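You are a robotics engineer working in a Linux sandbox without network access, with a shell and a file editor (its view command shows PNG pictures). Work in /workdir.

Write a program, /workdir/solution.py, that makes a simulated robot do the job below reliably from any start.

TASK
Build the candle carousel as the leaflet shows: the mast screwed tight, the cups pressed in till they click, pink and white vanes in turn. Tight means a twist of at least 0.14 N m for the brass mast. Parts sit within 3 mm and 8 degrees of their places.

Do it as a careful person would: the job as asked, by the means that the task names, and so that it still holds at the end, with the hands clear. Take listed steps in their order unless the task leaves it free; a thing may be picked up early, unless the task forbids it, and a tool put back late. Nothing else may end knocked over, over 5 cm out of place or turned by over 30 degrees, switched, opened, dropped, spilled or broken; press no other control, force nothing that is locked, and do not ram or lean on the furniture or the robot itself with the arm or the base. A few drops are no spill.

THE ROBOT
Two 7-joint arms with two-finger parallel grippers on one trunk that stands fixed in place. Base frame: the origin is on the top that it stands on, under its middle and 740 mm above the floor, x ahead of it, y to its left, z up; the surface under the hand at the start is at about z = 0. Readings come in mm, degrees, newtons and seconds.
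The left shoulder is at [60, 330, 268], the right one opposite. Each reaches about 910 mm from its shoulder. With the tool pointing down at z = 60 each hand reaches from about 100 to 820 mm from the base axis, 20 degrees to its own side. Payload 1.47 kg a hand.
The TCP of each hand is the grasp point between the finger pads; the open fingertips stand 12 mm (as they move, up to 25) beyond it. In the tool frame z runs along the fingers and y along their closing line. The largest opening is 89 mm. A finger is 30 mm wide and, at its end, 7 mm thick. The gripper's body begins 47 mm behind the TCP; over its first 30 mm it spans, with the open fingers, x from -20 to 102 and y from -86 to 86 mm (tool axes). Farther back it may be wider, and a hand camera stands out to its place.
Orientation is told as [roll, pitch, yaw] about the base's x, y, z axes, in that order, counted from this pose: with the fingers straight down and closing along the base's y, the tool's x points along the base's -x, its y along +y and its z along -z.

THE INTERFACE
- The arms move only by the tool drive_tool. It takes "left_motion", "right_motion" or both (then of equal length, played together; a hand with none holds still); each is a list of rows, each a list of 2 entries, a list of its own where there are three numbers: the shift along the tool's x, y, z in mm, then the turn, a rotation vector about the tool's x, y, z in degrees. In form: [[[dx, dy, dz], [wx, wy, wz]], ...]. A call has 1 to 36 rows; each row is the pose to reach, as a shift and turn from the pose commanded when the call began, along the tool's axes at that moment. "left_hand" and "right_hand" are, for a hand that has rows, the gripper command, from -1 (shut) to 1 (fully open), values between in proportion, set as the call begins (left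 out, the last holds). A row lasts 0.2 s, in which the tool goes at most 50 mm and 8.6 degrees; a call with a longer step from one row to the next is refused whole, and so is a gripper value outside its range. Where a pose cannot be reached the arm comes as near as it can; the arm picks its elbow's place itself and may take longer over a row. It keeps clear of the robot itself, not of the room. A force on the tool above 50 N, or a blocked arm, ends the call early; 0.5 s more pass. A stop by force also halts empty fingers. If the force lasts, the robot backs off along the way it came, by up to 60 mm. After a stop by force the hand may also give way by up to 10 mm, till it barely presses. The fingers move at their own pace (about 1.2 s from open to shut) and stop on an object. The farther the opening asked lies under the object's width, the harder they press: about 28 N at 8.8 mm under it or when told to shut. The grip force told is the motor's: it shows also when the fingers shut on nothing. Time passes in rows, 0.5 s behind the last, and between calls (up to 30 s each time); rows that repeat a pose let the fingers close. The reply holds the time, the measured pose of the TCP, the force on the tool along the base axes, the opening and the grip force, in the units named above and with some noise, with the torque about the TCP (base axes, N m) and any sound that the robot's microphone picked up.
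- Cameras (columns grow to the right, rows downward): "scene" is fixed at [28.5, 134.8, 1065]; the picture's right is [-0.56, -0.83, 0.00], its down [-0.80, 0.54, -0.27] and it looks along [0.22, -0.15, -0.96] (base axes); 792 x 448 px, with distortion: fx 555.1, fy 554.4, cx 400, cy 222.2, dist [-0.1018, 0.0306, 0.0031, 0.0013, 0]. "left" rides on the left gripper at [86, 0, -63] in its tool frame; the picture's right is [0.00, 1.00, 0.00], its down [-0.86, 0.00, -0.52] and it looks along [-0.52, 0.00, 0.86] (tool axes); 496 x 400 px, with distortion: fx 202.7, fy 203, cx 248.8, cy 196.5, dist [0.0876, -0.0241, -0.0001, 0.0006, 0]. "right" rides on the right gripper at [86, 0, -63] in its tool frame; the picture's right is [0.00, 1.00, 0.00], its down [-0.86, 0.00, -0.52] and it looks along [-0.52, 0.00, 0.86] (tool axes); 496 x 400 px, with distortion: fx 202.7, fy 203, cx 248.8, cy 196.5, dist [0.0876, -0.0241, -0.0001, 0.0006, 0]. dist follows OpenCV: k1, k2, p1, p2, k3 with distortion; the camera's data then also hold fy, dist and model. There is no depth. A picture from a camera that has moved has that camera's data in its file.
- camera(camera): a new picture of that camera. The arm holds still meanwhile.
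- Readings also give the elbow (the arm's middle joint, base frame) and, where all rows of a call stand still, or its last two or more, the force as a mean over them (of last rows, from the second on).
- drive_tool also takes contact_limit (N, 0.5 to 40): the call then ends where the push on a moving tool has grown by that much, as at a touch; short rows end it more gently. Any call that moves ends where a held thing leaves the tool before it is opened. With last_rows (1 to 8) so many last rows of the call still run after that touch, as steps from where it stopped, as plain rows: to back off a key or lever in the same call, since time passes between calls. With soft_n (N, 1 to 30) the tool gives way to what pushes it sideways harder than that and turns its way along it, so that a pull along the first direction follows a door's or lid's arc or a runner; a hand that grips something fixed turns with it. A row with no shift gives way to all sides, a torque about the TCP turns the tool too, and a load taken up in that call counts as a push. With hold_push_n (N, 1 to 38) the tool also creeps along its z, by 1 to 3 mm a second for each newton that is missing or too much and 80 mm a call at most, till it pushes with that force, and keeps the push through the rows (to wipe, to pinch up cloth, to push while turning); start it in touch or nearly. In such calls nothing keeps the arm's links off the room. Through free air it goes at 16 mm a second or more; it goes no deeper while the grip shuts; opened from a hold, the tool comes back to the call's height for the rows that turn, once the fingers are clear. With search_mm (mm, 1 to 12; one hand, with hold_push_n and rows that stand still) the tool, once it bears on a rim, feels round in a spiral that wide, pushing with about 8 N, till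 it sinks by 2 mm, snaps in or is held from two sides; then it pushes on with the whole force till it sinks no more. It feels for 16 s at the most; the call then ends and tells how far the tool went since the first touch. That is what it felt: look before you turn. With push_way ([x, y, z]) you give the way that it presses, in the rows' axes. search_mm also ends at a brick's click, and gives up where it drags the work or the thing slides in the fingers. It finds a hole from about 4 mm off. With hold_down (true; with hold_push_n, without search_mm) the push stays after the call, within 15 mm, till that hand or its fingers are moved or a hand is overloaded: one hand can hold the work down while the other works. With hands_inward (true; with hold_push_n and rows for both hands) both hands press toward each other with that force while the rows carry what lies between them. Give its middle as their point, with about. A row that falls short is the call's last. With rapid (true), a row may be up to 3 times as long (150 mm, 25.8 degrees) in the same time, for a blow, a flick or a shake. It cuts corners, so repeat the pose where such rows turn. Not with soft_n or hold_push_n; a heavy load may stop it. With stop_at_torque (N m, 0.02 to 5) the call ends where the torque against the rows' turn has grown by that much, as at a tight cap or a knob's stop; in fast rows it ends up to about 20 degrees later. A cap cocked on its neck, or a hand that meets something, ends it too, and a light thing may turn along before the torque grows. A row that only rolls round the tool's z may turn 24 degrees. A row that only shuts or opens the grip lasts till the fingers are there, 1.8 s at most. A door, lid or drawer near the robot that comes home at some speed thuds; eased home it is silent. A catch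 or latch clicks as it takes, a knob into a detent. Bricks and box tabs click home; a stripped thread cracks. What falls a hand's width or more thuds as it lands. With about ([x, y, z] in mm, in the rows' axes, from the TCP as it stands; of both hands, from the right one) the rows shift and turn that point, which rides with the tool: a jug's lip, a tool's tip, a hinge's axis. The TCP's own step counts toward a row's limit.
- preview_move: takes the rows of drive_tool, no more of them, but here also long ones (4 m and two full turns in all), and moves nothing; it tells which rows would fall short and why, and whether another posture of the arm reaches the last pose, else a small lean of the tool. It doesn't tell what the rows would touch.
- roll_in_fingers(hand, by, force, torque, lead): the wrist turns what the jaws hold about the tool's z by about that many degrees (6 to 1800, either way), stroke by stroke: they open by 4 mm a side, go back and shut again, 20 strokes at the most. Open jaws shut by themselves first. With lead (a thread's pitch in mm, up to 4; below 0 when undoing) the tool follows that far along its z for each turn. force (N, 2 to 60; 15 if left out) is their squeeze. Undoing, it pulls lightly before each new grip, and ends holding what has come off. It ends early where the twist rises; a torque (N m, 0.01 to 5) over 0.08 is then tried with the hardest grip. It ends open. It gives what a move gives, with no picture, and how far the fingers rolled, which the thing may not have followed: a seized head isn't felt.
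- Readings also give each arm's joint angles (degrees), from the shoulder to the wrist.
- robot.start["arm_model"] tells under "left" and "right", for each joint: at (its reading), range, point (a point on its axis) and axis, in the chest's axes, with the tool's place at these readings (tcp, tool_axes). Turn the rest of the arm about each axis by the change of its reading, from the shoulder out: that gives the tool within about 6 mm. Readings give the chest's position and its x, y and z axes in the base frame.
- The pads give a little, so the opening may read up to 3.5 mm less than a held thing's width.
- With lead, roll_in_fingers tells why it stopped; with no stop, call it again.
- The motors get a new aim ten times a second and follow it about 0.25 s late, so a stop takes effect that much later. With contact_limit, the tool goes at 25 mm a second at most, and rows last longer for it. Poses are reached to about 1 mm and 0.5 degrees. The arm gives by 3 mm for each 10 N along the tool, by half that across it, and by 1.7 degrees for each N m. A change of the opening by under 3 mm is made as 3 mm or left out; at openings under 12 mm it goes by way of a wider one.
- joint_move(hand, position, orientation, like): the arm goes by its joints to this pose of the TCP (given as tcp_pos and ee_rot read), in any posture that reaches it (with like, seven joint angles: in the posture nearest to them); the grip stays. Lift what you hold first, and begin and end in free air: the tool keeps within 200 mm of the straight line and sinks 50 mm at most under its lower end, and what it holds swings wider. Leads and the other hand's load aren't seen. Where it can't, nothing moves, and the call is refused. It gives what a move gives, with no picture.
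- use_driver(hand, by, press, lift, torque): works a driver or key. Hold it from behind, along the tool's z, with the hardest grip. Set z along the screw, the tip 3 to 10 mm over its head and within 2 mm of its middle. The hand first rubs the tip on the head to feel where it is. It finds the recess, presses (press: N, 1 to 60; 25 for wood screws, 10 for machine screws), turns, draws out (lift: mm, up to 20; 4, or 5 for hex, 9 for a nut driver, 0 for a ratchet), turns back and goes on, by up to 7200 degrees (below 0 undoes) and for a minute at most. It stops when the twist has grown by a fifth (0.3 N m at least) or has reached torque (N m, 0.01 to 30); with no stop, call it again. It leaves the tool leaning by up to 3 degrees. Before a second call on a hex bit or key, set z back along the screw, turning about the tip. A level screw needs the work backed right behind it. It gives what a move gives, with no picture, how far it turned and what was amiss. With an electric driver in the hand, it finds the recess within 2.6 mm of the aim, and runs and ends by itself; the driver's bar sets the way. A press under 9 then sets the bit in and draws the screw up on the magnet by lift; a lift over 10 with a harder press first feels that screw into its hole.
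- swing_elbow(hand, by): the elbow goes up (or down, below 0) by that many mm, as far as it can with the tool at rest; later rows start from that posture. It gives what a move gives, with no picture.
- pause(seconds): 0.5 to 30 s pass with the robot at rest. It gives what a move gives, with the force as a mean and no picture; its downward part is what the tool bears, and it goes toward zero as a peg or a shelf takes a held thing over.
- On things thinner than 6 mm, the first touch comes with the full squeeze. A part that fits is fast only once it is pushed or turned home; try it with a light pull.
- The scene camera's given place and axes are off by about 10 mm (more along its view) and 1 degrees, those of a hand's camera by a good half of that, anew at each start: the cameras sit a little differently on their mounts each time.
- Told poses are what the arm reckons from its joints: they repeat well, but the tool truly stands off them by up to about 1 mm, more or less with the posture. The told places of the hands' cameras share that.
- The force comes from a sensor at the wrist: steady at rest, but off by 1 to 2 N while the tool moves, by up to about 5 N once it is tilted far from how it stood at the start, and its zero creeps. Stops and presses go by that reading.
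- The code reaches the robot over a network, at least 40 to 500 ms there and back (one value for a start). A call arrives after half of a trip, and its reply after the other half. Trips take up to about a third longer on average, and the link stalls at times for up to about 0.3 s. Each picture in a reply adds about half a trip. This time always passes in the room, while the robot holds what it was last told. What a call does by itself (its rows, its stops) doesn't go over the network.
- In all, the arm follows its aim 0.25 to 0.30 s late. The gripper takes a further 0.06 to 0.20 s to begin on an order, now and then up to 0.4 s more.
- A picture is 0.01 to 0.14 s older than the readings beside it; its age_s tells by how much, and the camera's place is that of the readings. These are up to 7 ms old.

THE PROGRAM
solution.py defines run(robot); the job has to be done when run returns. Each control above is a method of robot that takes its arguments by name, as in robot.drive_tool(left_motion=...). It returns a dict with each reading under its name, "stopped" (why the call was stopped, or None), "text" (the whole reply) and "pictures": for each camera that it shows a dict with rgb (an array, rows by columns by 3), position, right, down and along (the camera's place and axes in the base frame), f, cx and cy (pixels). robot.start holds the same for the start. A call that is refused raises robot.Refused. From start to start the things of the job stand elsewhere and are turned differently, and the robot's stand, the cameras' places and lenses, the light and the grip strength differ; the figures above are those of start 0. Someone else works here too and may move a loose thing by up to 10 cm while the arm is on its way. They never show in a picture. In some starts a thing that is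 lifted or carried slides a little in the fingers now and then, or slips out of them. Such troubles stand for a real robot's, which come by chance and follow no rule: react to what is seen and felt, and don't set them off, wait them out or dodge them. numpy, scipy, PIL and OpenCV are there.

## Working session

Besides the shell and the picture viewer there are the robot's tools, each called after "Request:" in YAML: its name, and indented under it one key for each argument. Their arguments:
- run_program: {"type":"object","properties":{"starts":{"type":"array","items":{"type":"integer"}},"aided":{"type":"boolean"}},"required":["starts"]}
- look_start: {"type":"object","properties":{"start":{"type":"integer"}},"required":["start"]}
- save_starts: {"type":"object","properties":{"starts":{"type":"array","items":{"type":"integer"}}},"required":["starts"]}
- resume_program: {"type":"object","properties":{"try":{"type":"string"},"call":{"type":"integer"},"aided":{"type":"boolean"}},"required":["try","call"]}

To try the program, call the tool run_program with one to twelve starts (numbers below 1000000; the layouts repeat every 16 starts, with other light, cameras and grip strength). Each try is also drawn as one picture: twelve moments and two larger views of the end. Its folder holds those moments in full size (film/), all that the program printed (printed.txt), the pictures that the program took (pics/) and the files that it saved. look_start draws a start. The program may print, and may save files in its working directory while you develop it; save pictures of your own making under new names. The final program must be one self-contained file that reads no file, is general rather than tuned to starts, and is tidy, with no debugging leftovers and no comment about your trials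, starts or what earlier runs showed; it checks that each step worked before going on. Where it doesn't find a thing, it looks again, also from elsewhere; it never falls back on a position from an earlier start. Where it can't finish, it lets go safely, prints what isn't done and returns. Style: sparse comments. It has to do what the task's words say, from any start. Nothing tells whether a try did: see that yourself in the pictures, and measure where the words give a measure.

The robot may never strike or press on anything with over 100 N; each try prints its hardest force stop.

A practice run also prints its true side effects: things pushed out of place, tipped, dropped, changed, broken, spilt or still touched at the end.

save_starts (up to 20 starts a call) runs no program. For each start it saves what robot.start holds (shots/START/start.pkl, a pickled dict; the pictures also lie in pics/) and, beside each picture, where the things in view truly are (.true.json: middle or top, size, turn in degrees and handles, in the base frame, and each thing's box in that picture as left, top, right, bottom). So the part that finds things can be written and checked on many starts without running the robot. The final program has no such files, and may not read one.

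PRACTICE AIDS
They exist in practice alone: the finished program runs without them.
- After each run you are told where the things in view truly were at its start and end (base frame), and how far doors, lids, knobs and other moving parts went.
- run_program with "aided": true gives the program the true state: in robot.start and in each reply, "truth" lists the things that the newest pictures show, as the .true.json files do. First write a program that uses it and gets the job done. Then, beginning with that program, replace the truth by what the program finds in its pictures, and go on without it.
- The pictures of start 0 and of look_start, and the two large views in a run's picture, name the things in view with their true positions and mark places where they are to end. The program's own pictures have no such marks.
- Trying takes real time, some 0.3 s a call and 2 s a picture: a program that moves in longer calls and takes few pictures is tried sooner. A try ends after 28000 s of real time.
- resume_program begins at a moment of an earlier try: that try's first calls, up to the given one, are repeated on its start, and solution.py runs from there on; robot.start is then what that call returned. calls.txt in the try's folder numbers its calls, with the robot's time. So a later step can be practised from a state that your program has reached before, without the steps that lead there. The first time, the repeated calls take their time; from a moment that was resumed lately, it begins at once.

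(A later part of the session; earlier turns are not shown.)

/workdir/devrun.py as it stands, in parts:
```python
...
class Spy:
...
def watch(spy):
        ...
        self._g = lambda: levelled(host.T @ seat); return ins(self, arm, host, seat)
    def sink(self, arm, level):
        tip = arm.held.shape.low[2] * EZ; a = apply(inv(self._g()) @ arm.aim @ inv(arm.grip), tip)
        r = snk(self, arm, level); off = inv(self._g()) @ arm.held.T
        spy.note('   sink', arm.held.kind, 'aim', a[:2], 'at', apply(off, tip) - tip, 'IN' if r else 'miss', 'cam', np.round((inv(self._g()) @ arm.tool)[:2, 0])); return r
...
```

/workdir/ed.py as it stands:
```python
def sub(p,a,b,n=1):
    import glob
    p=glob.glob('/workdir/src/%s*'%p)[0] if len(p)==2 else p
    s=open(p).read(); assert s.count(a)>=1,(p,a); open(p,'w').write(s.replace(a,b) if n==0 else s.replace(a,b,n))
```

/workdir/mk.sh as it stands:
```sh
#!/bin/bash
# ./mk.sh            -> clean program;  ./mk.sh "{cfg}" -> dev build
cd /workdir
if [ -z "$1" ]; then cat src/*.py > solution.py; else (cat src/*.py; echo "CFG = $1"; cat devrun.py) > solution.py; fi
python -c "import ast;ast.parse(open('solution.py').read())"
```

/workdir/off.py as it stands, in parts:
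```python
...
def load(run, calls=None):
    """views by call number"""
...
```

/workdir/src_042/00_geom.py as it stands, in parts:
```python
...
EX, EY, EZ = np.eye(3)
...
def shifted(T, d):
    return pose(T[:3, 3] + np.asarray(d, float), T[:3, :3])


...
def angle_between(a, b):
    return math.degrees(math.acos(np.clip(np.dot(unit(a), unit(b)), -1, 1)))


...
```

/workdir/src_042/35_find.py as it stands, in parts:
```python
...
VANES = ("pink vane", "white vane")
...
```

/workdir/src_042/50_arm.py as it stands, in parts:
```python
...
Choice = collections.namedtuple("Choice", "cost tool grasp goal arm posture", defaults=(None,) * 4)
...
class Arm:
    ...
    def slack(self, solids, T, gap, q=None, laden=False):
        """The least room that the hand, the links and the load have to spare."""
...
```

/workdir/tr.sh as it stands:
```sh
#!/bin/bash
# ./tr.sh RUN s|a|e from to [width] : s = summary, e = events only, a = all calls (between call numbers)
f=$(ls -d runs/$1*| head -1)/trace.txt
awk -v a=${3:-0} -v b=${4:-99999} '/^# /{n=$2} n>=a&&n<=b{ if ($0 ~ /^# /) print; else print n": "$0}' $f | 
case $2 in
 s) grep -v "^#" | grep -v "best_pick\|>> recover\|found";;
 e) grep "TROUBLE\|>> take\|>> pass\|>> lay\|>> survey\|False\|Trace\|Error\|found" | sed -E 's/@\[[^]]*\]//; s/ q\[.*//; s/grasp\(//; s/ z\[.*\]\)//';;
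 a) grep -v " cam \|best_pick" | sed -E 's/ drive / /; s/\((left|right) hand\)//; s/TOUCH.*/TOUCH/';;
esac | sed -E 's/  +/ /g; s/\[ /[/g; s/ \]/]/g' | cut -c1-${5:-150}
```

```bash
cd /workdir; for s in 2 4 11 15; do echo "--- $s"; ./tr.sh 043_start$s s 44 999 175 | grep -v "in_place\|track base"; done; ./tr.sh 043_start15 a 55 100 130 | grep "TOUCH\|stopped\|hold"
```

```text
--- 2
56: track pink vane@[519.7 334.5 8.9] t74 y100 q0.83 True TRUE [0.3 0.5 -0.9] t73 y100
56: >> slide pink vane@[519.7 334.5 8.9] t74 y100 q0.83 choice(1.0 left tilt0 q[-10 16 13 132 -7 33 -147])
71: track pink vane@[512.2 347.7 9.] t74 y99 q0.87 True TRUE [-0.2 0.3 -1.] t73 y99
71: RESULT pink vane@[512.2 347.7 9.] t74 y99 q0.87 choice(23.0 left grasp(w2 z[0.3 0.8 -0.5] y[0. 0.5 0.9]) tilt26 q[2 13 -2 140 -57 28 -27]) 27.933390057675343
71: >> take pink vane@[512.2 347.7 9.] t74 y99 q0.87 choice(23.0 left grasp(w2 z[0.3 0.8 -0.5] y[0. 0.5 0.9]) tilt26 q[2 13 -2 140 -57 28 -27]) 
74: track pink vane@[512.2 347.6 8.5] t74 y99 q0.80 True TRUE [-0.2 0.4 -0.5] t73 y99
82: grip [0.4 0. -0.1] [-0. -0.1 -0.] chg 0.0/0.0 q0.05 TRUE [-1.5 -3.7 12.9] t134 y101
82: RESULT held gap 1.9
82: >> lay_down left
95: track pink vane@[310.3 62.9 13.] t89 y-124 q0.82 True TRUE [-0.3 0.1 -1.] t90 y-123
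--- 4
69: track white vane@[482.3 -71.9 8.6] t73 y86 q0.88 True TRUE [-0.3 0.9 -0.6] t73 y86
69: >> slide white vane@[482.3 -71.9 8.6] t73 y86 q0.88 choice(4.3 left tilt0 q[39 30 0 110 0 40 -21])
75: !! TROUBLE in slide the fingertips did not touch down by the white vane
75: RESULT trouble the fingertips did not touch down by the white vane
90: track white vane@[481.6 -71.7 7.9] t73 y86 q0.85 True TRUE [0.4 0.7 0.1] t73 y86
104: track white vane@[482.3 -71.8 8.5] t73 y86 q0.89 True TRUE [-0.3 0.8 -0.5] t73 y86
104: >> slide white vane@[482.3 -71.8 8.5] t73 y86 q0.89 choice(1.9 left tilt0 q[48 42 0 89 0 49 -60])
108: !! TROUBLE in slide the fingertips did not touch down by the white vane
108: RESULT trouble the fingertips did not touch down by the white vane
123: track white vane@[481.6 -71.4 8.5] t73 y86 q0.85 True TRUE [0.4 0.4 -0.5] t73 y86
138: track white vane@[482.2 -71.9 8.2] t73 y86 q0.88 True TRUE [-0.2 0.9 -0.2] t73 y86
138: >> slide white vane@[482.2 -71.9 8.2] t73 y86 q0.88 choice(-0.0 left tilt0 q[47 41 0 91 0 48 -109])
160: track white vane@[453.2 -44.4 15.7] t92 y91 q0.76 True TRUE [-1.2 0.4 -3.7] t90 y93
160: RESULT white vane@[453.2 -44.4 15.7] t92 y91 q0.76 choice(12.1 left grasp(w2 z[-0.6 0.7 0.4] y[-0. 0.5 -0.9]) tilt33 q[28 32 2 108 38 55 107]) 2
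160: >> take white vane@[453.2 -44.4 15.7] t92 y91 q0.76 choice(12.1 left grasp(w2 z[-0.6 0.7 0.4] y[-0. 0.5 -0.9]) tilt33 q[28 32 2 108 38 55 107]) 
163: track white vane@[453.2 -44.4 15.8] t92 y91 q0.75 True TRUE [-1.2 0.4 -3.8] t90 y93
171: grip [-0.3 0.2 -0.7] [0. 0.1 0.] chg 0.9/0.0 q0.18 TRUE [-1.3 1.3 -2.3] t93 y94
171: RESULT held gap 2.0
171: >> lay_down left
182: track white vane@[211.2 -43.2 15.6] t99 y-84 q0.56 True TRUE [-0.2 1.2 -3.6] t90 y-83
--- 11
69: track white vane@[495.4 -239.9 15.8] t65 y167 q0.89 True TRUE [0.6 -0.1 -0.8] t65 y167
69: RESULT white vane@[495.4 -239.9 15.8] t65 y167 q0.89 choice(13.0 right grasp(w2 z[-0.3 0.8 -0.5] y[-0. 0.5 0.9]) tilt10 q[11 9 0 147 -1 14 26]) 28.169511650892552
69: >> take white vane@[495.4 -239.9 15.8] t65 y167 q0.89 choice(13.0 right grasp(w2 z[-0.3 0.8 -0.5] y[-0. 0.5 0.9]) tilt10 q[11 9 0 147 -1 14 26]) 
73: track white vane@[495.4 -240. 15.7] t65 y167 q0.88 True TRUE [0.6 0. -0.7] t65 y167
81: grip [0.2 -0. -0.1] [0. 0.1 0.] chg 0.0/0.0 q0.06 TRUE [6.9 -3. 12.6] t123 y168
81: RESULT held gap 2.0
81: >> lay_down right
95: track white vane@[220.9 -6.9 12.1] t89 y136 q0.87 True TRUE [0.1 -0.1 -0.1] t90 y137
--- 15
68: track pink vane@[462.5 -183.3 13.6] t32 y159 q0.85 True TRUE [0.5 0.3 -0.6] t33 y159
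68: >> slide pink vane@[462.5 -183.3 13.6] t32 y159 q0.85 choice(-0.8 right tilt0 q[17 12 0 133 0 36 -114])
80: track pink vane@[461.3 -180.8 14.] t32 y160 q0.87 True TRUE [0.7 -0.2 -1.] t33 y159
80: RESULT pink vane@[461.3 -180.8 14.] t32 y160 q0.87 choice(29.3 right grasp(w2 z[-0.3 0.8 -0.5] y[-0. 0.5 0.9]) tilt46 q[40 25 -3 125 -57 56 99]) 34.92691453619281
80: >> take pink vane@[461.3 -180.8 14.] t32 y160 q0.87 choice(29.3 right grasp(w2 z[-0.3 0.8 -0.5] y[-0. 0.5 0.9]) tilt46 q[40 25 -3 125 -57 56 99]) 
87: track pink vane@[461.4 -180.6 14.2] t32 y160 q0.88 True TRUE [0.6 -0.4 -1.2] t33 y159
95: grip [1.7 -0. -1.1] [0. -0.3 0.] chg 0.0/0.0 q0.02 TRUE [3.1 1.4 5.2] t31 y154
95: RESULT held gap 12.0
95: >> lay_down right
108: track pink vane@[233.9 -14.3 9.] t73 y126 q0.83 True TRUE [0.1 -0.7 -1.] t73 y126
# 72 R 11 contact=2 t164 [489.2 -194.9 61.8] [0 0 -48] F [0.3 -0.1 0.6] g 0.0 stopped in row 9 : TOUCH
# 73 R 29 hold_pu=2 contact=8 t171 [482.9 -165.3 60.3] [0 0 -48] F [0.2 -0.1 0.3] g 0.0
# 99 R 19 contact=3 t224 [270. -30.1 40.5] [0 25 135] F [-0.1 -0.2 0.8] g 12.0 stopped in row 16 : TOUCH
```

```bash
cd /workdir; cat > p13.py <<'E'
from ed import sub
sub('60', '''                if slack > 0:
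                    found.append(Choice((angle_between(T[:3, 2], -EZ) / 25)''', '''                if slack > 0 and arm.slack(others + [self.thing], shifted(T, -4 * EZ), 0) < -2:
                    found.append(Choice((angle_between(T[:3, 2], -EZ) / 25)''')
sub('70', '''            if not touched and self.sink(arm, goal[2, 3]):''', '''            if not touched and self.sink(arm, goal[2, 3], thing.kind in VANES or attempt > 1):''')
sub('70', '''    def sink(self, arm, level):
        """Lowers the load till it touches; tells whether it went in."""''', '''    def sink(self, arm, level, feel):
        """Lowers the load till it touches, and may feel round on the rim; tells whether it went in."""''')
sub('70', '''on_rim = thing.kind in VANES and abs(left - fitting.entry) < 2.5''', '''on_rim = feel and abs(left - fitting.entry) < 2.5''')
E
python p13.py; sed -i 's/def sink(self, arm, level):/def sink(self, arm, level, feel):/; s/r = snk(self, arm, level);/r = snk(self, arm, level, feel);/' devrun.py; ./mk.sh "{'try':'042_start8','call':282,'steps':1}"
```

```text
(no output)
```

Request:
resume_program:
  try: "042_start8"
  call: 282
  aided: true

```text
start 8: the program ran to its end; ended at 663 s after 38 calls; force stops 0; side effects: none; picture: runs/044_start8/film.png
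truly, at the start (base frame, mm): carousel base middle [380.0, 212.0, 17.0], turned -105.0 degrees; toadstool deck middle [421.0, 502.0, 28.0], turned -89.0 degrees; red chime candle middle [318.0, 521.0, 39.0], turned -89.0 degrees; red chime candle middle [319.0, 481.0, 39.0], turned -89.0 degrees; red chime candle middle [320.0, 441.0, 39.0], turned -89.0 degrees; red chime candle middle [321.0, 401.0, 39.0], turned -89.0 degrees; rotor hub middle [168.0, -57.0, 34.0], turned -48.0 degrees; pink vane middle [522.0, -120.0, 12.0], turned -55.0 degrees; white vane middle [397.0, -13.0, 24.0], turned -98.0 degrees; pink vane middle [317.0, 127.0, 12.0], turned 13.0 degrees; white vane middle [212.0, 51.0, 17.0], turned -62.0 degrees; pink vane middle [319.0, -93.0, 24.0], turned 123.0 degrees; white vane middle [596.0, -8.0, 8.0], turned -34.0 degrees; brass mast middle [429.0, 414.0, 92.0], turned -89.0 degrees; brass candle cup middle [192.0, 279.0, 13.0], turned -85.0 degrees; brass candle cup middle [177.0, 462.0, 13.0], turned -155.0 degrees
truly, at the end (base frame, mm): carousel base middle [378.0, 215.0, 17.0], turned -143.0 degrees; toadstool deck middle [378.0, 214.0, 68.0], turned -176.0 degrees; red chime candle middle [321.0, 401.0, 39.0], turned -89.0 degrees; rotor hub middle [168.0, -57.0, 34.0], turned -48.0 degrees; pink vane middle [522.0, -120.0, 12.0], turned -55.0 degrees; white vane middle [397.0, -13.0, 24.0], turned -98.0 degrees; pink vane middle [317.0, 127.0, 12.0], turned 13.0 degrees; white vane middle [212.0, 51.0, 17.0], turned -62.0 degrees; pink vane middle [319.0, -93.0, 24.0], turned 123.0 degrees; white vane middle [596.0, -8.0, 8.0], turned -34.0 degrees; brass mast middle [378.0, 215.0, 102.0], turned -132.0 degrees; brass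 candle cup middle [386.0, 272.0, 26.0], turned -68.0 degrees; brass candle cup middle [177.0, 462.0, 13.0], turned -155.0 degrees; brass candle cup middle [172.0, 519.0, 13.0], turned -162.0 degrees; brass candle cup middle [370.0, 157.0, 26.0], turned -82.0 degrees; cup board middle [355.0, 462.0, 11.0], turned -89.0 degrees
calls 320 pics 4 cpu 2 left 14
```

```bash
cd /workdir; ./tr.sh 044_start8 a 282 999 230 | grep -v "track" | tail -32; python - <<'E'
import pickle
L=pickle.load(open('/workdir/runs/044_start8/log.pkl','rb'))
for n,kw,r in L['log']:
    if 'search_mm' in kw: print({k:v for k,v in r.items() if not k.startswith(('left','right','chest','truth'))})
E
```

```text
# 290 L 2 contact=5 t622 [385.6 271.8 76.8] [0 -25 -113] F [-0.1 -0.6 -0.5] g 18.4
# 291 L 2 contact=5 t623 [385.8 271.7 74.] [0 -25 -113] F [-0.3 -0.2 -0.3] g 18.4
# 292 L 2 contact=5 t624 [385.8 271.9 71.8] [0 -25 -113] F [0.2 -0.1 -0.1] g 18.4
# 293 L 2 contact=5 t625 [385.8 271.6 69.7] [0 -25 -113] F [0.1 -0.2 0.1] g 18.4
# 294 L 2 contact=5 t626 [385.7 271.6 67.7] [0 -25 -113] F [-0.1 -0.4 -0.4] g 18.4
# 295 L 15 contact=3 t628 [385.9 271.8 64.7] [0 -25 -113] F [0. -0.4 0.8] g 18.4 stopped in row 4 : TOUCH
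# 296 L 4 hold_pu=10 t629 [386.2 272. 64.6] [0 -25 -113] F [-3.2 -0.6 9.4] g 18.4
# 297 L 6 t631 [385.8 271.6 78.2] [0 -25 -113] F [-0.5 -0.1 -0.2] g 18.4
298: grip [-1.2 1.1 2.1] [0. 0. -0.] chg 0.2/0.0 q0.47 TRUE [0.7 -1.8 -0.6] t1 y-67
# 299 L 2 contact=5 t632 [384.7 271.4 76.7] [0 -25 -113] F [-0.3 -0.2 -0.2] g 18.4
# 300 L 2 contact=5 t633 [384.5 271.7 74.2] [0 -25 -113] F [0. -0.4 -0.3] g 18.4
# 301 L 2 contact=5 t634 [384.8 271.7 72.1] [0 -25 -112] F [-0.6 -0.4 -0.2] g 18.4
# 302 L 2 contact=5 t635 [384.7 271.4 70.] [0 -25 -112] F [-0.1 -0.3 -0.3] g 18.4
# 303 L 2 contact=5 t636 [384.8 271.7 67.8] [0 -25 -113] F [0. -0.5 0.3] g 18.4
# 304 L 15 contact=3 t638 [384.7 271.6 64.5] [0 -25 -113] F [0.1 -0.2 0.3] g 18.4 stopped in row 4 : TOUCH
# 305 L 4 hold_pu=10 t639 [385.5 272.3 63.9] [0 -25 -113] F [-1.9 1.4 8.4] g 18.4
# 306 L 6 t641 [384.7 271.6 79.2] [0 -25 -113] F [-0.4 -0.4 -0.5] g 18.4
307: grip [-1.2 0.9 2.2] [0. 0. -0.] chg 0.2/0.0 q0.46 TRUE [-0.3 -2.8 -0.6] t4 y-67
# 308 L 2 contact=5 t642 [384.4 271.6 75.2] [0 -25 -113] F [-0.2 -0.4 -0.1] g 18.4
# 309 L 2 contact=5 t643 [384.8 270.5 74.] [0 -25 -113] F [-0.6 0. -0.3] g 18.4
# 310 L 2 contact=5 t644 [384.9 271.3 71.5] [0 -25 -112] F [-0.5 -0.8 0.] g 18.4
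# 311 L 2 contact=5 t645 [384.9 271.3 69.2] [0 -25 -112] F [-0.3 -0.8 -0.2] g 18.4
# 312 L 2 contact=5 t646 [384.9 271.4 68.3] [0 -25 -113] F [-0.1 -0.6 0.3] g 18.4
# 313 L 16 contact=3 t648 [385.1 271.4 64.1] [0 -25 -113] F [-0.2 0.2 0.4] g 18.4 stopped in row 5 : TOUCH
# 314 L 4 hold_pu=10 search_=3 t655 [386.8 275.3 56.5] [0 -25 -113] F [-0.4 -0.6 2.] g 18.4 the left tool went since the first touch: [1.7, 4.0, -7.7] stopped in row 4 : it sank and bears again, or is
# 315 L 7 contact=3 t656 [386.8 275.3 56.5] [0 -25 -113] F [-0.9 -0.4 1.4] g 18.4 stopped in row 3 : TOUCH
# 316 L 6 hold_pu=26 t658 [387.6 275.8 54.1] [0 -25 -113] F [-9.7 -0.8 26.5] g 18.4 heard: snap
# 317 L 3 t659 [387.3 275.3 54.] [0 -25 -113] F [-0.1 -2.5 1.5] g 18.4
# 318 L 2 left_ha=-0.36 t660 [386.7 275.1 53.1] [0 -25 -113] F [-0.4 -0.6 0.3] g 28.8
# 319 L 6 t662 [390.6 283.4 72.4] [0 -25 -113] F [-0.5 -0.7 0.2] g 28.8
# 320 L 3 t664 [394.9 295.2 99.1] [0 -25 -113] F [-0.5 -0.5 -0.3] g 28.8
320: ==== step at call 320 mount a cup cpu 2
{'stopped': 'stopped in row 4 (left hand): it sank and bears again, or is held from two sides; the commanded pose is now the measured one', 'time_s': 654.7, 'the left tool went since the first touch': [1.7, 4.0, -7.7], 'stopped in row 4 (left hand)': 'it sank and bears again, or is held from two sides; the commanded pose is now the measured one', 'pictures': {}}
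```

```bash
cd /workdir; ./tr.sh 042_start10 s 0 9999 150 | grep -v "in_place" | awk '/>> put/{n++} n==8' | grep -v "track" | head -24;  ./tr.sh 042_start8 s 0 9999 150 | grep -v "in_place" | awk '/>> put/{n++} n==11' | grep -v track | head -17; ./tr.sh 042_start11 s 0 9999 150 | grep -v "in_place" | awk '/>> put/{n++} n==3' | grep -v track | head -20
```

```text
405: >> put left choice(0.0 left tilt0 q[26 -4 0 147 0 37 -107])
408: grip [0.2 -0.3 1.4] [0. 0. 0.] chg 0.3/0.0 q0.33 TRUE [0.2 0. -5.9] t1 y91
410: grip [0.2 -0.5 2.1] [0. 0. -0.] chg 0.8/0.0 q0.34 TRUE [1.2 -0.4 -6.] t0 y91
417: sink candle aim [-0. 0.] at [0.5 0.7 13.7] miss cam [1. 1.]
419: grip [0.2 -0.7 2.5] [0. 0. 0.] chg 0.5/0.0 q0.34 TRUE [1.1 -0.6 -7.2] t0 y92
426: sink candle aim [-0.2 -0.5] at [0.4 0.6 14.2] miss cam [1. 1.]
428: grip [0.2 -0.9 2.5] [0. 0. 0.] chg 0.3/0.0 q0.38 TRUE [0.8 -0.6 -6.9] t0 y92
435: sink candle aim [-0.5 -0.8] at [0.5 0.2 14.1] miss cam [1. 1.]
437: grip [0.2 -1. 2.3] [0. 0. 0.] chg 0.2/0.0 q0.36 TRUE [0.5 -0.5 -6.8] t1 y91
444: sink candle aim [-0.7 -0.8] at [0.5 0. 14.] miss cam [1. 1.]
446: grip [0.2 -0.8 2.8] [0. 0. 0.] chg 0.5/0.0 q0.38 TRUE [1. -0.5 -6.8] t1 y92
453: sink candle aim [-1.2 -0.5] at [-2. -0. 16.7] miss cam [1. 1.]
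455: grip [4.1 -0.8 -0.3] [0. 0. 0.] chg 3.9/0.0 q0.48 TRUE [-2.3 -3.8 -4.1] t1 y92
462: sink candle aim [-0. -0.] at [-0.7 0.2 13.2] miss cam [1. 1.]
464: grip [4.1 -0.7 0.1] [0. 0. 0.] chg 0.4/0.0 q0.42 TRUE [-1.6 -4. -3.9] t1 y92
471: sink candle aim [0.7 -0.3] at [-0.3 0.2 13.7] miss cam [1. 1.]
473: grip [4.1 -0.6 -0.2] [0. 0. 0.] chg 0.2/0.0 q0.46 TRUE [-1.9 -3.5 -4.3] t1 y91
480: sink candle aim [1. -0.3] at [0.7 -0.2 13.7] miss cam [1. 1.]
482: grip [4.1 -0.4 -0.2] [0. 0. 0.] chg 0.2/0.0 q0.43 TRUE [-1.7 -3.3 -3.8] t1 y92
490: sink candle aim [-0.3 -1.5] at [-1. -1.6 -0.2] IN cam [1. 1.]
500: ==== step at call 500 mount a candle cpu 115
505: >> take candle@[347. 380.8 43.] t0 y-6 q0.66 choice(0.6 left grasp(w13 z[-0. -0. -1.] y[0.9 -0.5 0.]) tilt0 q[-10 -17 0 164 0 33 44]) 
517: grip [0.3 0. 2.2] [-0. 0.3 -0.] chg 2.3/0.0 q0.36 TRUE [-0.1 -0.6 -6.8] t1 y-88
788: >> put left choice(0.2 left tilt0 q[10 -13 0 155 1 37 -104])
790: grip [-0. -0.3 -0.4] [0. 0.4 0.] chg 0.9/0.0 q0.70 TRUE [-0.4 -1. -3.9] t0 y-161
792: grip [-0. -0.3 -0.4] [0. 0.4 0.] chg 0.0/0.0 q0.56 TRUE [-0.2 -1.3 -4.2] t0 y-161
799: sink candle aim [0. 0.] at [-0.1 0.9 10.9] miss cam [1. -1.]
801: grip [-0. 0. -0.2] [0. 0.4 0.] chg 0.4/0.0 q0.66 TRUE [0.2 -0.7 -4.4] t0 y-161
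808: sink candle aim [0. -0.8] at [-0.1 0.7 11.5] miss cam [1. -1.]
810: grip [-0. 0.2 -0.2] [0. 0.4 0.] chg 0.1/0.0 q0.54 TRUE [0.1 -1.3 -4.1] t0 y-161
817: sink candle aim [0. -1.] at [-0. 0.6 11.1] miss cam [1. -1.]
819: grip [-0. 0. -0.7] [0. 0.4 0.] chg 0.5/0.0 q0.59 TRUE [-0.1 -1.1 -3.9] t0 y-161
826: sink candle aim [0. -1.] at [0.1 0.5 11.1] miss cam [1. -1.]
828: grip [-0. -0.1 -0.1] [0. 0.4 0.] chg 0.7/0.0 q0.54 TRUE [-0.5 -0.5 -4.4] t0 y-161
835: sink candle aim [0. -1.3] at [0.1 -0.2 9.3] miss cam [1. -1.]
837: grip [-0. 0. -0.3] [0. 0.4 0.] chg 0.3/0.0 q0.64 TRUE [-0.5 -0.7 -4.3] t1 y-161
845: sink candle aim [-0.2 -1.5] at [-0.4 -0.6 -0.2] IN cam [1. -1.]
855: ==== step at call 855 mount a candle cpu 137
860: >> take candle@[316.6 521.5 43.] t0 y6 q0.65 choice(0.7 left grasp(w13 z[-0. -0. -1.] y[-0.5 -0.9 0.]) tilt0 q[-37 -11 0 159 0 32 -61]) 
871: grip [-0.4 0.2 -0.2] [-0. 0.2 -0.] chg 0.3/0.0 q0.61 TRUE [1.1 -0.2 -5.2] t1 y-88
233: >> put right choice(2.1 right tilt48 q[76 7 -1 150 -76 49 -31])
236: grip [0.1 -0. -0.5] [-0. -0.2 0.] chg 0.5/0.0 q0.46 
238: grip [0.1 0.2 -0.5] [-0. -0.2 0.] chg 0.2/0.0 q0.50 
245: sink cup aim [-0. -0.] at [-0.7 0.7 8.3] miss cam [-0. -0.]
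247: grip [0.6 0.4 -0.1] [-0. -0.2 0.] chg 0.7/0.0 q0.43 
254: sink cup aim [0.2 -0.3] at [-0.2 0.2 9.] miss cam [-0. -0.]
256: grip [0.5 0.3 -0.2] [-0. -0.2 0.] chg 0.2/0.0 q0.39 
263: sink cup aim [0.7 -0.5] at [0.6 -0.7 8.4] miss cam [-0. -0.]
265: grip [0.8 0.4 0.1] [-0. -0.2 0.] chg 0.5/0.0 q0.43 
272: sink cup aim [1. 0.7] at [2.2 1.5 9.1] miss cam [-0. -0.]
274: grip [0.8 0.5 0.1] [-0. -0.2 0.] chg 0.1/0.0 q0.44 
281: sink cup aim [0.7 0.7] at [1.4 1.4 8.3] miss cam [-0. -0.]
283: grip [1.4 0.6 0.7] [-0. -0.2 0.] chg 0.8/0.0 q0.49 
290: sink cup aim [-0.8 -1.] at [-0.4 -0.8 9.2] miss cam [-0. -0.]
292: grip [1.6 0.6 0.8] [-0. -0.2 0.] chg 0.3/0.0 q0.50 
299: sink cup aim [1. 0.2] at [1. 0.3 9.3] miss cam [-0. -0.]
301: grip [1.6 0.6 0.8] [-0. -0.2 0.] chg 0.1/0.0 q0.50 
309: sink cup aim [-1.5 -0.3] at [-2.4 -0.4 1.6] IN cam [-0. -0.]
315: ==== step at call 315 mount a cup cpu 80
320: >> take cup@[203.7 73.5 13.4] t0 y16 q0.81 choice(3.5 right grasp(w19.4 z[-0. -0. -1.] y[-0.9 -0.5 0.]) tilt0 q[70 12 0 138 0 30 115]) 
```

```bash
cd /workdir; ./tr.sh 042_start10 s 985 1067 150 | grep -v "in_place"; echo; ./tr.sh 042_start8 a 1140 1175 150 | grep -v "in_place"; ./tr.sh 042_start8 s 1355 1380 150
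```

```text
986: track white vane@[351.9 -194.4 17.2] t90 y-168 q0.89 True TRUE [-0.9 -0.6 -1.2] t90 y-168
994: grip [0.4 0.6 -0.5] [0. -0.1 -0.] chg 0.8/0.0 q0.71 TRUE [-0.8 -0.1 -0.7] t90 y-168
994: >> pass_over left grasp(w12 z[-0. -0. -1.] y[0. 1. 0.])
996: grip [0.4 0.3 -0.5] [0. -0.1 -0.] chg 0.3/0.0 q0.74 TRUE [0.1 0. -0.9] t55 y179
1012: grip [-0.2 -0.4 -0.7] [0.1 1.7 0.] chg 1.0/1.7 q0.59 TRUE [0.2 0.4 -1.1] t55 y179
1015: >> put right choice(2.6 right tilt2 q[67 21 -9 87 2 73 147])
1021: grip [-0.2 -0.8 -0.9] [0.1 1.7 0.] chg 0.4/0.0 q0.04 TRUE [0.6 -0.8 -0.8] t2 y91
1021: track hub@[351. 135.7 191.7] t2 y-149 q0.90 False TRUE [-1. -0.7 0.3] t2 y-30
1030: track base@[348.7 138.4 17.5] t0 y32 q0.72 True TRUE [1.3 -2.4 -0.5] t0 y-102
1030: track hub@[349.2 137.4 191.7] t2 y-149 q0.90 False TRUE [0.8 -2.4 0.3] t2 y-30
1030: !! TROUBLE in put the carousel is not where it was
1030: ==== step at call 1030 mount a white vane cpu 197
1030: >> put right choice(2.7 right tilt2 q[67 21 -9 87 2 73 147])
1033: grip [-0.2 -1.2 -1.1] [0.1 1.7 0.] chg 0.4/0.0 q0.10 TRUE [0.5 -0. -1.1] t2 y91
1033: track hub@[348.6 136.4 191.7] t2 y-150 q0.90 True TRUE [1.4 -1.4 0.3] t2 y-30
1035: grip [-0.2 -1.2 -0.7] [0.1 1.7 0.] chg 0.4/0.0 q0.04 TRUE [1.5 -1.1 -1.] t2 y90
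1035: track hub@[348.6 136.6 191.7] t2 y-149 q0.94 True TRUE [1.4 -1.6 0.3] t2 y-30
1041: sink white vane aim [0. 0.] at [1.1 0.3 -0.9] IN cam [-1. -0.]
1050: track base@[349.2 137.3 17.5] t0 y32 q0.82 True TRUE [0.8 -1.3 -0.5] t0 y-102
1050: track hub@[349.4 137.7 191.7] t2 y-149 q0.45 True TRUE [0.6 -0.7 0.3] t2 y-28
1050: ==== step at call 1050 look the carousel over cpu 199
1050: >> review
1063: track base@[350.5 137.9 17.5] t0 y32 q0.71 True TRUE [-0.5 -1.9 -0.5] t0 y-102
1063: track hub@[350.8 137.2 191.7] t1 y-149 q0.43 True TRUE [-0.8 -0.2 0.3] t2 y-28

# 1141 L 10 t1874 [442.7 218.8 316.7] [0 0 90] F [-1.5 -1.8 0.8] g 30.1
1142: track base@[376.8 212.9 17.5] t0 y82 q0.88 True TRUE [1.2 1.1 -0.5] t0 y-142
1142: track hub@[377.9 213.7 191.7] t2 y81 q0.90 True TRUE [0.1 0.3 0.3] t2 y21
1142: ==== step at call 1142 mount a pink vane cpu 192
# 1143 L 2 left_ha=1.0 t1880 [442.7 218.8 316.6] [0 0 90] F [-1. -1.6 1.1] g 88.7
# 1144 L 2 t1881 [442.5 218.7 339.9] [0 0 90] F [-1.3 -1.7 0.8] g 88.7
# 1145 L joint 0 t1883 [220.2 34.7 339.7] [0 0 90] F [-1.2 -1.5 0.7] g 88.7
# 1146 L 7 t1885 [220.7 34.7 131.6] [0 0 90] F [-0.9 -1.5 1.3] g 88.7
# 1148 L 10 t1888 [202.9 35. 130.9] [0 0 30] F [-1. -1.8 1.2] g 88.7
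1149: track white vane@[212.1 50.5 17.1] t72 y-61 q0.87 True TRUE [-0.1 0.5 -0.1] t72 y-62
1149: >> take white vane@[212.1 50.5 17.1] t72 y-61 q0.87 choice(13.1 left grasp(w2 z[-0.6 0.7 0.4] y[0. -0.5 0.9]) tilt47 q[81 25 -1 122 -27 75 -121]
# 1150 L 2 left_ha=-0.68 t1894 [203. 34.9 130.9] [0 0 30] F [-1.4 -1.8 1.1] g 13.7
# 1151 L 7 t1896 [203.1 34.5 339.8] [0 0 30] F [-1.2 -1.8 1.1] g 13.7
# 1152 L joint 0 t1898 [218.5 29.3 332.] [23 -6 -7] F [-1.6 -1.5 1.3] g 13.7
# 1153 L joint 0 t1899 [229.9 8.8 340.] [47 8 -35] F [-0.8 -1.6 0.9] g 13.7
# 1154 L 7 t1901 [230.5 8.8 118.4] [47 8 -35] F [-1.4 -1.9 1.] g 13.7
# 1155 L 3 t1902 [216.6 -2.5 107.1] [47 8 -35] F [-1.2 -1.4 1.5] g 13.7 left hand out of reach, approached as far as the arm can: ro
1155: !! TROUBLE in take the left arm fell short
1155: >> recover
# 1156 L 7 contact=8 t1903 [216.5 -2.3 107.2] [47 8 -35] F [-1.4 -1.2 1.2] g 13.7 left hand out of reach, approached as far as the arm can: ro
1156: ==== step at call 1156 mount a pink vane cpu 201
# 1157 R 2 right_h=1.0 t1909 [332. -649.7 420.1] [0 0 170] F [0.1 0.7 1.7] g 88.7
# 1158 L 7 t1910 [216.5 -2.4 107.1] [47 8 -35] F [-1.2 -1.2 1.1] g 13.7 left hand out of reach, approached as far as the arm can: ro
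1158: !! TROUBLE in step the left arm fell short
1158: >> recover
# 1159 L 7 contact=8 t1912 [246.5 -2.1 113.1] [47 8 -35] F [-1.2 -1.5 1.] g 13.7
1159: ==== step at call 1159 mount a pink vane cpu 205
# 1160 L 7 t1919 [246.5 -2.1 340.6] [47 8 -35] F [-0.9 -1.8 0.9] g 13.7
# 1161 L joint 0 t1920 [415.3 172.9 351.5] [30 -12 35] F [-0.7 -2. 1.4] g 13.7
# 1162 L joint 0 t1923 [453.6 291.5 362.4] [19 -14 73] F [-0.8 -1.7 0.8] g 13.7
# 1163 L joint 0 t1925 [452.4 418.2 377.8] [9 -13 113] F [-1.1 -2.4 1.1] g 13.7
# 1164 L joint 0 t1926 [329.5 649.2 419.7] [0 0 -170] F [-0.9 -2.5 0.9] g 13.7
# 1165 R joint 0 t1929 [474.2 -411.6 394.8] [0 0 -176] F [0.3 0.6 1.7] g 88.7
# 1166 R joint 0 t1931 [434.1 -135.5 367.8] [0 0 -163] F [0.3 0.7 1.5] g 88.7
# 1167 R joint 0 t1933 [234.9 52.6 339.7] [0 0 -150] F [0.4 0.5 1.5] g 88.7
# 1168 R 7 t1936 [233.5 53.4 115.3] [0 0 -150] F [0.4 0.6 1.7] g 88.7
# 1170 R 10 t1939 [220.7 70.5 114.7] [0 0 -90] F [0.7 0.5 1.6] g 88.7
1171: track white vane@[212.2 50.5 18.1] t70 y-62 q0.87 True TRUE [-0.2 0.5 -1.1] t72 y-62
1171: >> take white vane@[212.2 50.5 18.1] t70 y-62 q0.87 choice(15.1 right grasp(w12 z[0. 1. -0.3] y[-1. -0. 0.]) tilt16 q[79 18 -1 129 -17 45 -118])
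# 1172 R 2 right_h=-0.48 t1946 [220.8 70.4 114.7] [0 0 -90] F [0.6 0.4 1.7] g 23.6
# 1173 R 19 t1950 [171.6 86.5 89.6] [-16 -2 29] F [0.4 0.7 2.2] g 23.6
1174: track white vane@[212.1 50.3 17.9] t71 y-61 q0.88 True TRUE [-0.1 0.7 -0.9] t72 y-62
# 1175 R 4 contact=5 t1952 [175.8 81.7 63.6] [-17 -2 29] F [0.3 0.5 1.7] g 23.6
1362: sink white vane aim [-0. -0.] at [3.2 -0.1 -2.5] IN cam [-1. -0.]
1371: track base@[377. 213.3 17.5] t0 y82 q0.83 True TRUE [1. 0.7 -0.5] t0 y-142
1371: track hub@[375.8 212.5 191.7] t2 y74 q0.78 False TRUE [1.2 1.5 0.3] t2 y15
1371: ==== step at call 1371 look the carousel over cpu 255
1371: >> review
1377: track base@[377.5 214.2 17.5] t0 y82 q0.78 True TRUE [0.5 -0.2 -0.5] t0 y-142
1377: track hub@[376.9 214.1 191.7] t2 y75 q0.52 True TRUE [0.1 -0.1 0.3] t2 y15
```

```bash
cd /workdir; ls runs/042_start8 runs/042_start8/film | head -40; python - <<'E'
import pickle
for s in (8,9,10,11):
    L=pickle.load(open('/workdir/runs/042_start%d/log.pkl'%s,'rb'))
    T=[r['truth'] for n,kw,r in L['log'] if n=='camera' and r.get('truth')]
    if s==8: print(T[-1][0], len(T[-1]))
    print(s,[(u['name'].split()[-1],u['tilt']) for u in T[-1]])
E
```

```text
runs/042_start8:
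calls.txt
film
film.png
log.pkl
pics
printed.txt
solution.py
states.pkl
trace.txt

runs/042_start8/film:
00_0s.png
01_39s.png
02_104s.png
03_285s.png
04_397s.png
05_569s.png
06_779s.png
07_1065s.png
08_1380s.png
09_1702s.png
10_1988s.png
11_2311s.png
{'name': 'carousel base', 'centre': [378.0, 214.0, 17.0], 'size': [160.0, 160.0, 33.0], 'yaw': -142.0, 'tilt': 0, 'foot_top_z': [0.0, 33.0]} 16
8 [('base', 0), ('deck', 0), ('candle', 0), ('candle', 0), ('candle', 0), ('candle', 0), ('hub', 2), ('vane', 2), ('vane', 1), ('vane', 4), ('vane', 4), ('vane', 3), ('vane', 4), ('mast', 0), ('cup', 0), ('cup', 0)]
9 [('base', 0), ('deck', 0), ('candle', 0), ('candle', 0), ('candle', 0), ('candle', 0), ('hub', 2), ('vane', 1), ('vane', 5), ('vane', 4), ('vane', 3), ('vane', 4), ('vane', 2), ('mast', 0), ('cup', 0), ('cup', 0)]
10 [('base', 0), ('deck', 0), ('candle', 0), ('candle', 0), ('candle', 0), ('candle', 0), ('hub', 2), ('vane', 4), ('vane', 3), ('vane', 1), ('vane', 2), ('vane', 5), ('vane', 5), ('mast', 0), ('cup', 0), ('cup', 0)]
11 [('base', 0), ('deck', 0), ('candle', 0), ('candle', 0), ('candle', 0), ('candle', 0), ('hub', 2), ('vane', 5), ('vane', 3), ('vane', 4), ('vane', 5), ('vane', 1), ('vane', 2), ('mast', 0), ('cup', 0), ('cup', 0)]
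```

```bash
cd /workdir; cat > p14.py <<'E'
from ed import sub
sub('70', '''thing.kind in VANES or attempt > 1):''', '''thing.kind in VANES or attempt > 0):''')
sub('70', '''on_rim = feel and abs(left - fitting.entry) < 2.5''', '''on_rim = feel and -(2.5 if thing.kind in VANES else 5) < left - fitting.entry < 2.5''')
E
python p14.py; ./mk.sh "{}"
```

```text
(no output)
```

Request:
run_program:
  starts: [12,13,14,15]
  aided: true

```text
start 12: the program ran to its end; ended at 1573 s after 864 calls; force stops 0; side effects: none; picture: runs/045_start12/film.png
truly, at the start (base frame, mm): carousel base middle [381.0, -48.0, 17.0], turned -105.0 degrees; toadstool deck middle [254.0, 329.0, 16.0], turned -50.0 degrees; red chime candle middle [331.0, 237.0, 39.0], turned -90.0 degrees; red chime candle middle [331.0, 197.0, 39.0], turned -90.0 degrees; red chime candle middle [331.0, 157.0, 39.0], turned -90.0 degrees; red chime candle middle [331.0, 117.0, 39.0], turned -90.0 degrees; rotor hub middle [263.0, -354.0, 46.0], turned -110.0 degrees; pink vane middle [442.0, -219.0, 35.0], turned 51.0 degrees; white vane middle [384.0, -150.0, 15.0], turned 1.0 degrees; pink vane middle [435.0, -438.0, 12.0], turned -98.0 degrees; white vane middle [182.0, -195.0, 16.0], turned 142.0 degrees; pink vane middle [333.0, -251.0, 24.0], turned 25.0 degrees; white vane middle [551.0, -329.0, 8.0], turned 42.0 degrees; brass mast middle [439.0, 127.0, 92.0], turned -90.0 degrees; brass candle cup middle [218.0, -52.0, 13.0], turned -138.0 degrees; brass candle cup middle [178.0, 10.0, 13.0], turned -125.0 degrees
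truly, at the end (base frame, mm): carousel base middle [379.0, -47.0, 17.0], turned -108.0 degrees; toadstool deck middle [379.0, -47.0, 68.0], turned 87.0 degrees; red chime candle middle [327.0, -73.0, 62.0], turned 37.0 degrees; red chime candle middle [406.0, -99.0, 62.0], turned -66.0 degrees; red chime candle middle [353.0, 5.0, 62.0], turned 122.0 degrees; red chime candle middle [431.0, -21.0, 62.0], turned -54.0 degrees; rotor hub middle [379.0, -46.0, 192.0], turned -33.0 degrees; pink vane middle [432.0, -18.0, 204.0], turned 27.0 degrees; white vane middle [325.0, -74.0, 203.0], turned -153.0 degrees; pink vane middle [435.0, -438.0, 12.0], turned -98.0 degrees; white vane middle [381.0, 14.0, 202.0], turned 87.0 degrees; pink vane middle [394.0, -48.0, 217.0], turned 42.0 degrees; white vane middle [551.0, -329.0, 8.0], turned 42.0 degrees; brass mast middle [379.0, -47.0, 102.0], turned 135.0 degrees; brass candle cup middle [431.0, -21.0, 26.0], turned -29.0 degrees; brass candle cup middle [328.0, -73.0, 26.0], turned -105.0 degrees
Setback: the fingers did not close on the cup.
Setback: the left arm fell short.
Setback: the left arm finds no free way.
Setback: the left arm finds no free way.
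Setback: the left arm finds no free way.
Setback: the left arm finds no free way.
Setback: the left arm finds no free way.
Setback: the left arm finds no free way.
Not done: mount a pink vane, mount a pink vane, mount a white vane, look the carousel over.
calls 864 pics 156 cpu 201 left 4

start 13: the program ran to its end; ended at 1244 s after 602 calls; force stops 0; side effects: none; picture: runs/045_start13/film.png
truly, at the start (base frame, mm): carousel base middle [275.0, 117.0, 17.0], turned 90.0 degrees; toadstool deck middle [402.0, 374.0, 28.0], turned -98.0 degrees; red chime candle middle [304.0, 410.0, 39.0], turned -98.0 degrees; red chime candle middle [298.0, 370.0, 39.0], turned -98.0 degrees; red chime candle middle [293.0, 330.0, 39.0], turned -98.0 degrees; red chime candle middle [287.0, 291.0, 39.0], turned -98.0 degrees; rotor hub middle [196.0, -154.0, 46.0], turned -103.0 degrees; pink vane middle [419.0, -15.0, 24.0], turned 10.0 degrees; white vane middle [248.0, -36.0, 24.0], turned 101.0 degrees; pink vane middle [105.0, -19.0, 8.0], turned 165.0 degrees; white vane middle [404.0, -150.0, 24.0], turned 1.0 degrees; pink vane middle [308.0, -212.0, 16.0], turned -126.0 degrees; white vane middle [502.0, -203.0, 8.0], turned -14.0 degrees; brass mast middle [396.0, 286.0, 92.0], turned -98.0 degrees; brass candle cup middle [228.0, 533.0, 13.0], turned -143.0 degrees; brass candle cup middle [100.0, 132.0, 13.0], turned 117.0 degrees
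truly, at the end (base frame, mm): carousel base middle [275.0, 119.0, 17.0], turned 58.0 degrees; toadstool deck middle [275.0, 119.0, 68.0], turned 178.0 degrees; rotor hub middle [196.0, -154.0, 46.0], turned -103.0 degrees; pink vane middle [419.0, -15.0, 24.0], turned 10.0 degrees; white vane middle [248.0, -36.0, 24.0], turned 101.0 degrees; pink vane middle [105.0, -19.0, 8.0], turned 165.0 degrees; white vane middle [404.0, -150.0, 24.0], turned 1.0 degrees; pink vane middle [308.0, -212.0, 16.0], turned -126.0 degrees; white vane middle [502.0, -203.0, 8.0], turned -14.0 degrees; brass mast middle [275.0, 119.0, 102.0], turned 149.0 degrees; brass candle cup middle [45.0, 406.0, 13.0], turned 2.0 degrees; brass candle cup middle [219.0, 106.0, 26.0], turned -78.0 degrees; brass candle cup middle [332.0, 132.0, 26.0], turned -88.0 degrees; brass candle cup middle [288.0, 63.0, 26.0], turned 58.0 degrees; tin batch leaflet middle [588.0, -640.0, 133.0], turned -90.0 degrees; nut board middle [442.0, -660.0, 11.0], turned -90.0 degrees
Setback: no cup is found where it can be taken.
Setback: no cup is found where it can be taken.
Setback: no cup is found where it can be taken.
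Setback: no cup is found where it can be taken.
Setback: no cup is found where it can be taken.
Setback: no cup is found where it can be taken.
Setback: no cup is found where it can be taken.
Not done: mount a cup, mount a candle, mount a candle, mount a candle, mount a candle, mount a hub, mount a pink vane, mount a pink vane, mount a pink vane, mount a white vane, mount a white vane, mount a white vane, look the carousel over.
calls 602 pics 133 cpu 297 left 13

start 14: the program ran to its end; ended at 1764 s after 965 calls; force stops 0; side effects: none; picture: runs/045_start14/film.png
truly, at the start (base frame, mm): carousel base middle [360.0, -55.0, 17.0], turned -89.0 degrees; toadstool deck middle [436.0, 251.0, 28.0], turned -88.0 degrees; red chime candle middle [333.0, 271.0, 39.0], turned -88.0 degrees; red chime candle middle [334.0, 231.0, 39.0], turned -88.0 degrees; red chime candle middle [336.0, 191.0, 39.0], turned -88.0 degrees; red chime candle middle [337.0, 151.0, 39.0], turned -88.0 degrees; rotor hub middle [261.0, -210.0, 46.0], turned -157.0 degrees; pink vane middle [518.0, -369.0, 8.0], turned 101.0 degrees; white vane middle [202.0, -387.0, 16.0], turned -140.0 degrees; pink vane middle [396.0, -266.0, 24.0], turned 50.0 degrees; white vane middle [357.0, -238.0, 31.0], turned -101.0 degrees; pink vane middle [345.0, -371.0, 24.0], turned -78.0 degrees; white vane middle [409.0, -471.0, 15.0], turned -177.0 degrees; brass mast middle [444.0, 164.0, 92.0], turned -88.0 degrees; brass candle cup middle [136.0, 143.0, 13.0], turned 109.0 degrees; brass candle cup middle [308.0, 74.0, 13.0], turned 176.0 degrees
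truly, at the end (base frame, mm): carousel base middle [360.0, -55.0, 17.0], turned -92.0 degrees; toadstool deck middle [359.0, -55.0, 68.0], turned -164.0 degrees; red chime candle middle [317.0, -95.0, 62.0], turned -136.0 degrees; red chime candle middle [320.0, -13.0, 62.0], turned 68.0 degrees; red chime candle middle [400.0, -97.0, 62.0], turned -46.0 degrees; red chime candle middle [402.0, -15.0, 62.0], turned 45.0 degrees; rotor hub middle [360.0, -54.0, 192.0], turned -109.0 degrees; pink vane middle [380.0, 3.0, 201.0], turned 71.0 degrees; white vane middle [419.0, -43.0, 203.0], turned 11.0 degrees; pink vane middle [300.0, -65.0, 204.0], turned -169.0 degrees; white vane middle [320.0, -8.0, 202.0], turned 131.0 degrees; pink vane middle [399.0, -100.0, 205.0], turned -49.0 degrees; white vane middle [340.0, -111.0, 205.0], turned -109.0 degrees; brass mast middle [360.0, -55.0, 102.0], turned -155.0 degrees; brass candle cup middle [402.0, -15.0, 26.0], turned -138.0 degrees; brass candle cup middle [399.0, -97.0, 26.0], turned -5.0 degrees
Setback: the left arm fell short.
Setback: the left arm finds no free way.
The carousel is built.
calls 964 pics 169 cpu 167 left 0

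start 15: the program ran to its end; ended at 2141 s after 1107 calls; force stops 0; side effects: none; picture: runs/045_start15/film.png
truly, at the start (base frame, mm): carousel base middle [362.0, 52.0, 17.0], turned -97.0 degrees; toadstool deck middle [432.0, 312.0, 28.0], turned -86.0 degrees; red chime candle middle [329.0, 327.0, 39.0], turned -86.0 degrees; red chime candle middle [332.0, 287.0, 39.0], turned -86.0 degrees; red chime candle middle [334.0, 247.0, 39.0], turned -86.0 degrees; red chime candle middle [337.0, 207.0, 39.0], turned -86.0 degrees; rotor hub middle [185.0, -269.0, 34.0], turned 19.0 degrees; pink vane middle [233.0, -112.0, 17.0], turned -56.0 degrees; white vane middle [401.0, -141.0, 31.0], turned -86.0 degrees; pink vane middle [361.0, -320.0, 15.0], turned -104.0 degrees; white vane middle [309.0, -85.0, 16.0], turned 82.0 degrees; pink vane middle [463.0, -183.0, 13.0], turned 159.0 degrees; white vane middle [502.0, -335.0, 11.0], turned -34.0 degrees; brass mast middle [444.0, 224.0, 92.0], turned -86.0 degrees; brass candle cup middle [188.0, 352.0, 13.0], turned 132.0 degrees; brass candle cup middle [186.0, 22.0, 13.0], turned 123.0 degrees
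truly, at the end (base frame, mm): carousel base middle [364.0, 54.0, 17.0], turned -107.0 degrees; toadstool deck middle [364.0, 54.0, 68.0], turned -153.0 degrees; red chime candle middle [415.0, 82.0, 62.0], turned 59.0 degrees; red chime candle middle [313.0, 26.0, 62.0], turned -75.0 degrees; red chime candle middle [336.0, 105.0, 62.0], turned -145.0 degrees; red chime candle middle [391.0, 2.0, 62.0], turned -68.0 degrees; rotor hub middle [364.0, 54.0, 192.0], turned 45.0 degrees; pink vane middle [423.0, 39.0, 203.0], turned -15.0 degrees; white vane middle [381.0, -4.0, 204.0], turned -75.0 degrees; pink vane middle [348.0, 113.0, 202.0], turned 105.0 degrees; white vane middle [306.0, 70.0, 203.0], turned 165.0 degrees; pink vane middle [322.0, 11.0, 205.0], turned -135.0 degrees; white vane middle [406.0, 98.0, 202.0], turned 45.0 degrees; brass mast middle [364.0, 54.0, 102.0], turned -35.0 degrees; brass candle cup middle [313.0, 27.0, 26.0], turned 58.0 degrees; brass candle cup middle [337.0, 105.0, 26.0], turned 76.0 degrees
Setback: the left arm fell short.
Setback: the fingers met something beside the pink vane.
Setback: the pink vane has to be taken afresh.
The carousel is built.
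calls 1107 pics 205 cpu 269 left 0
```

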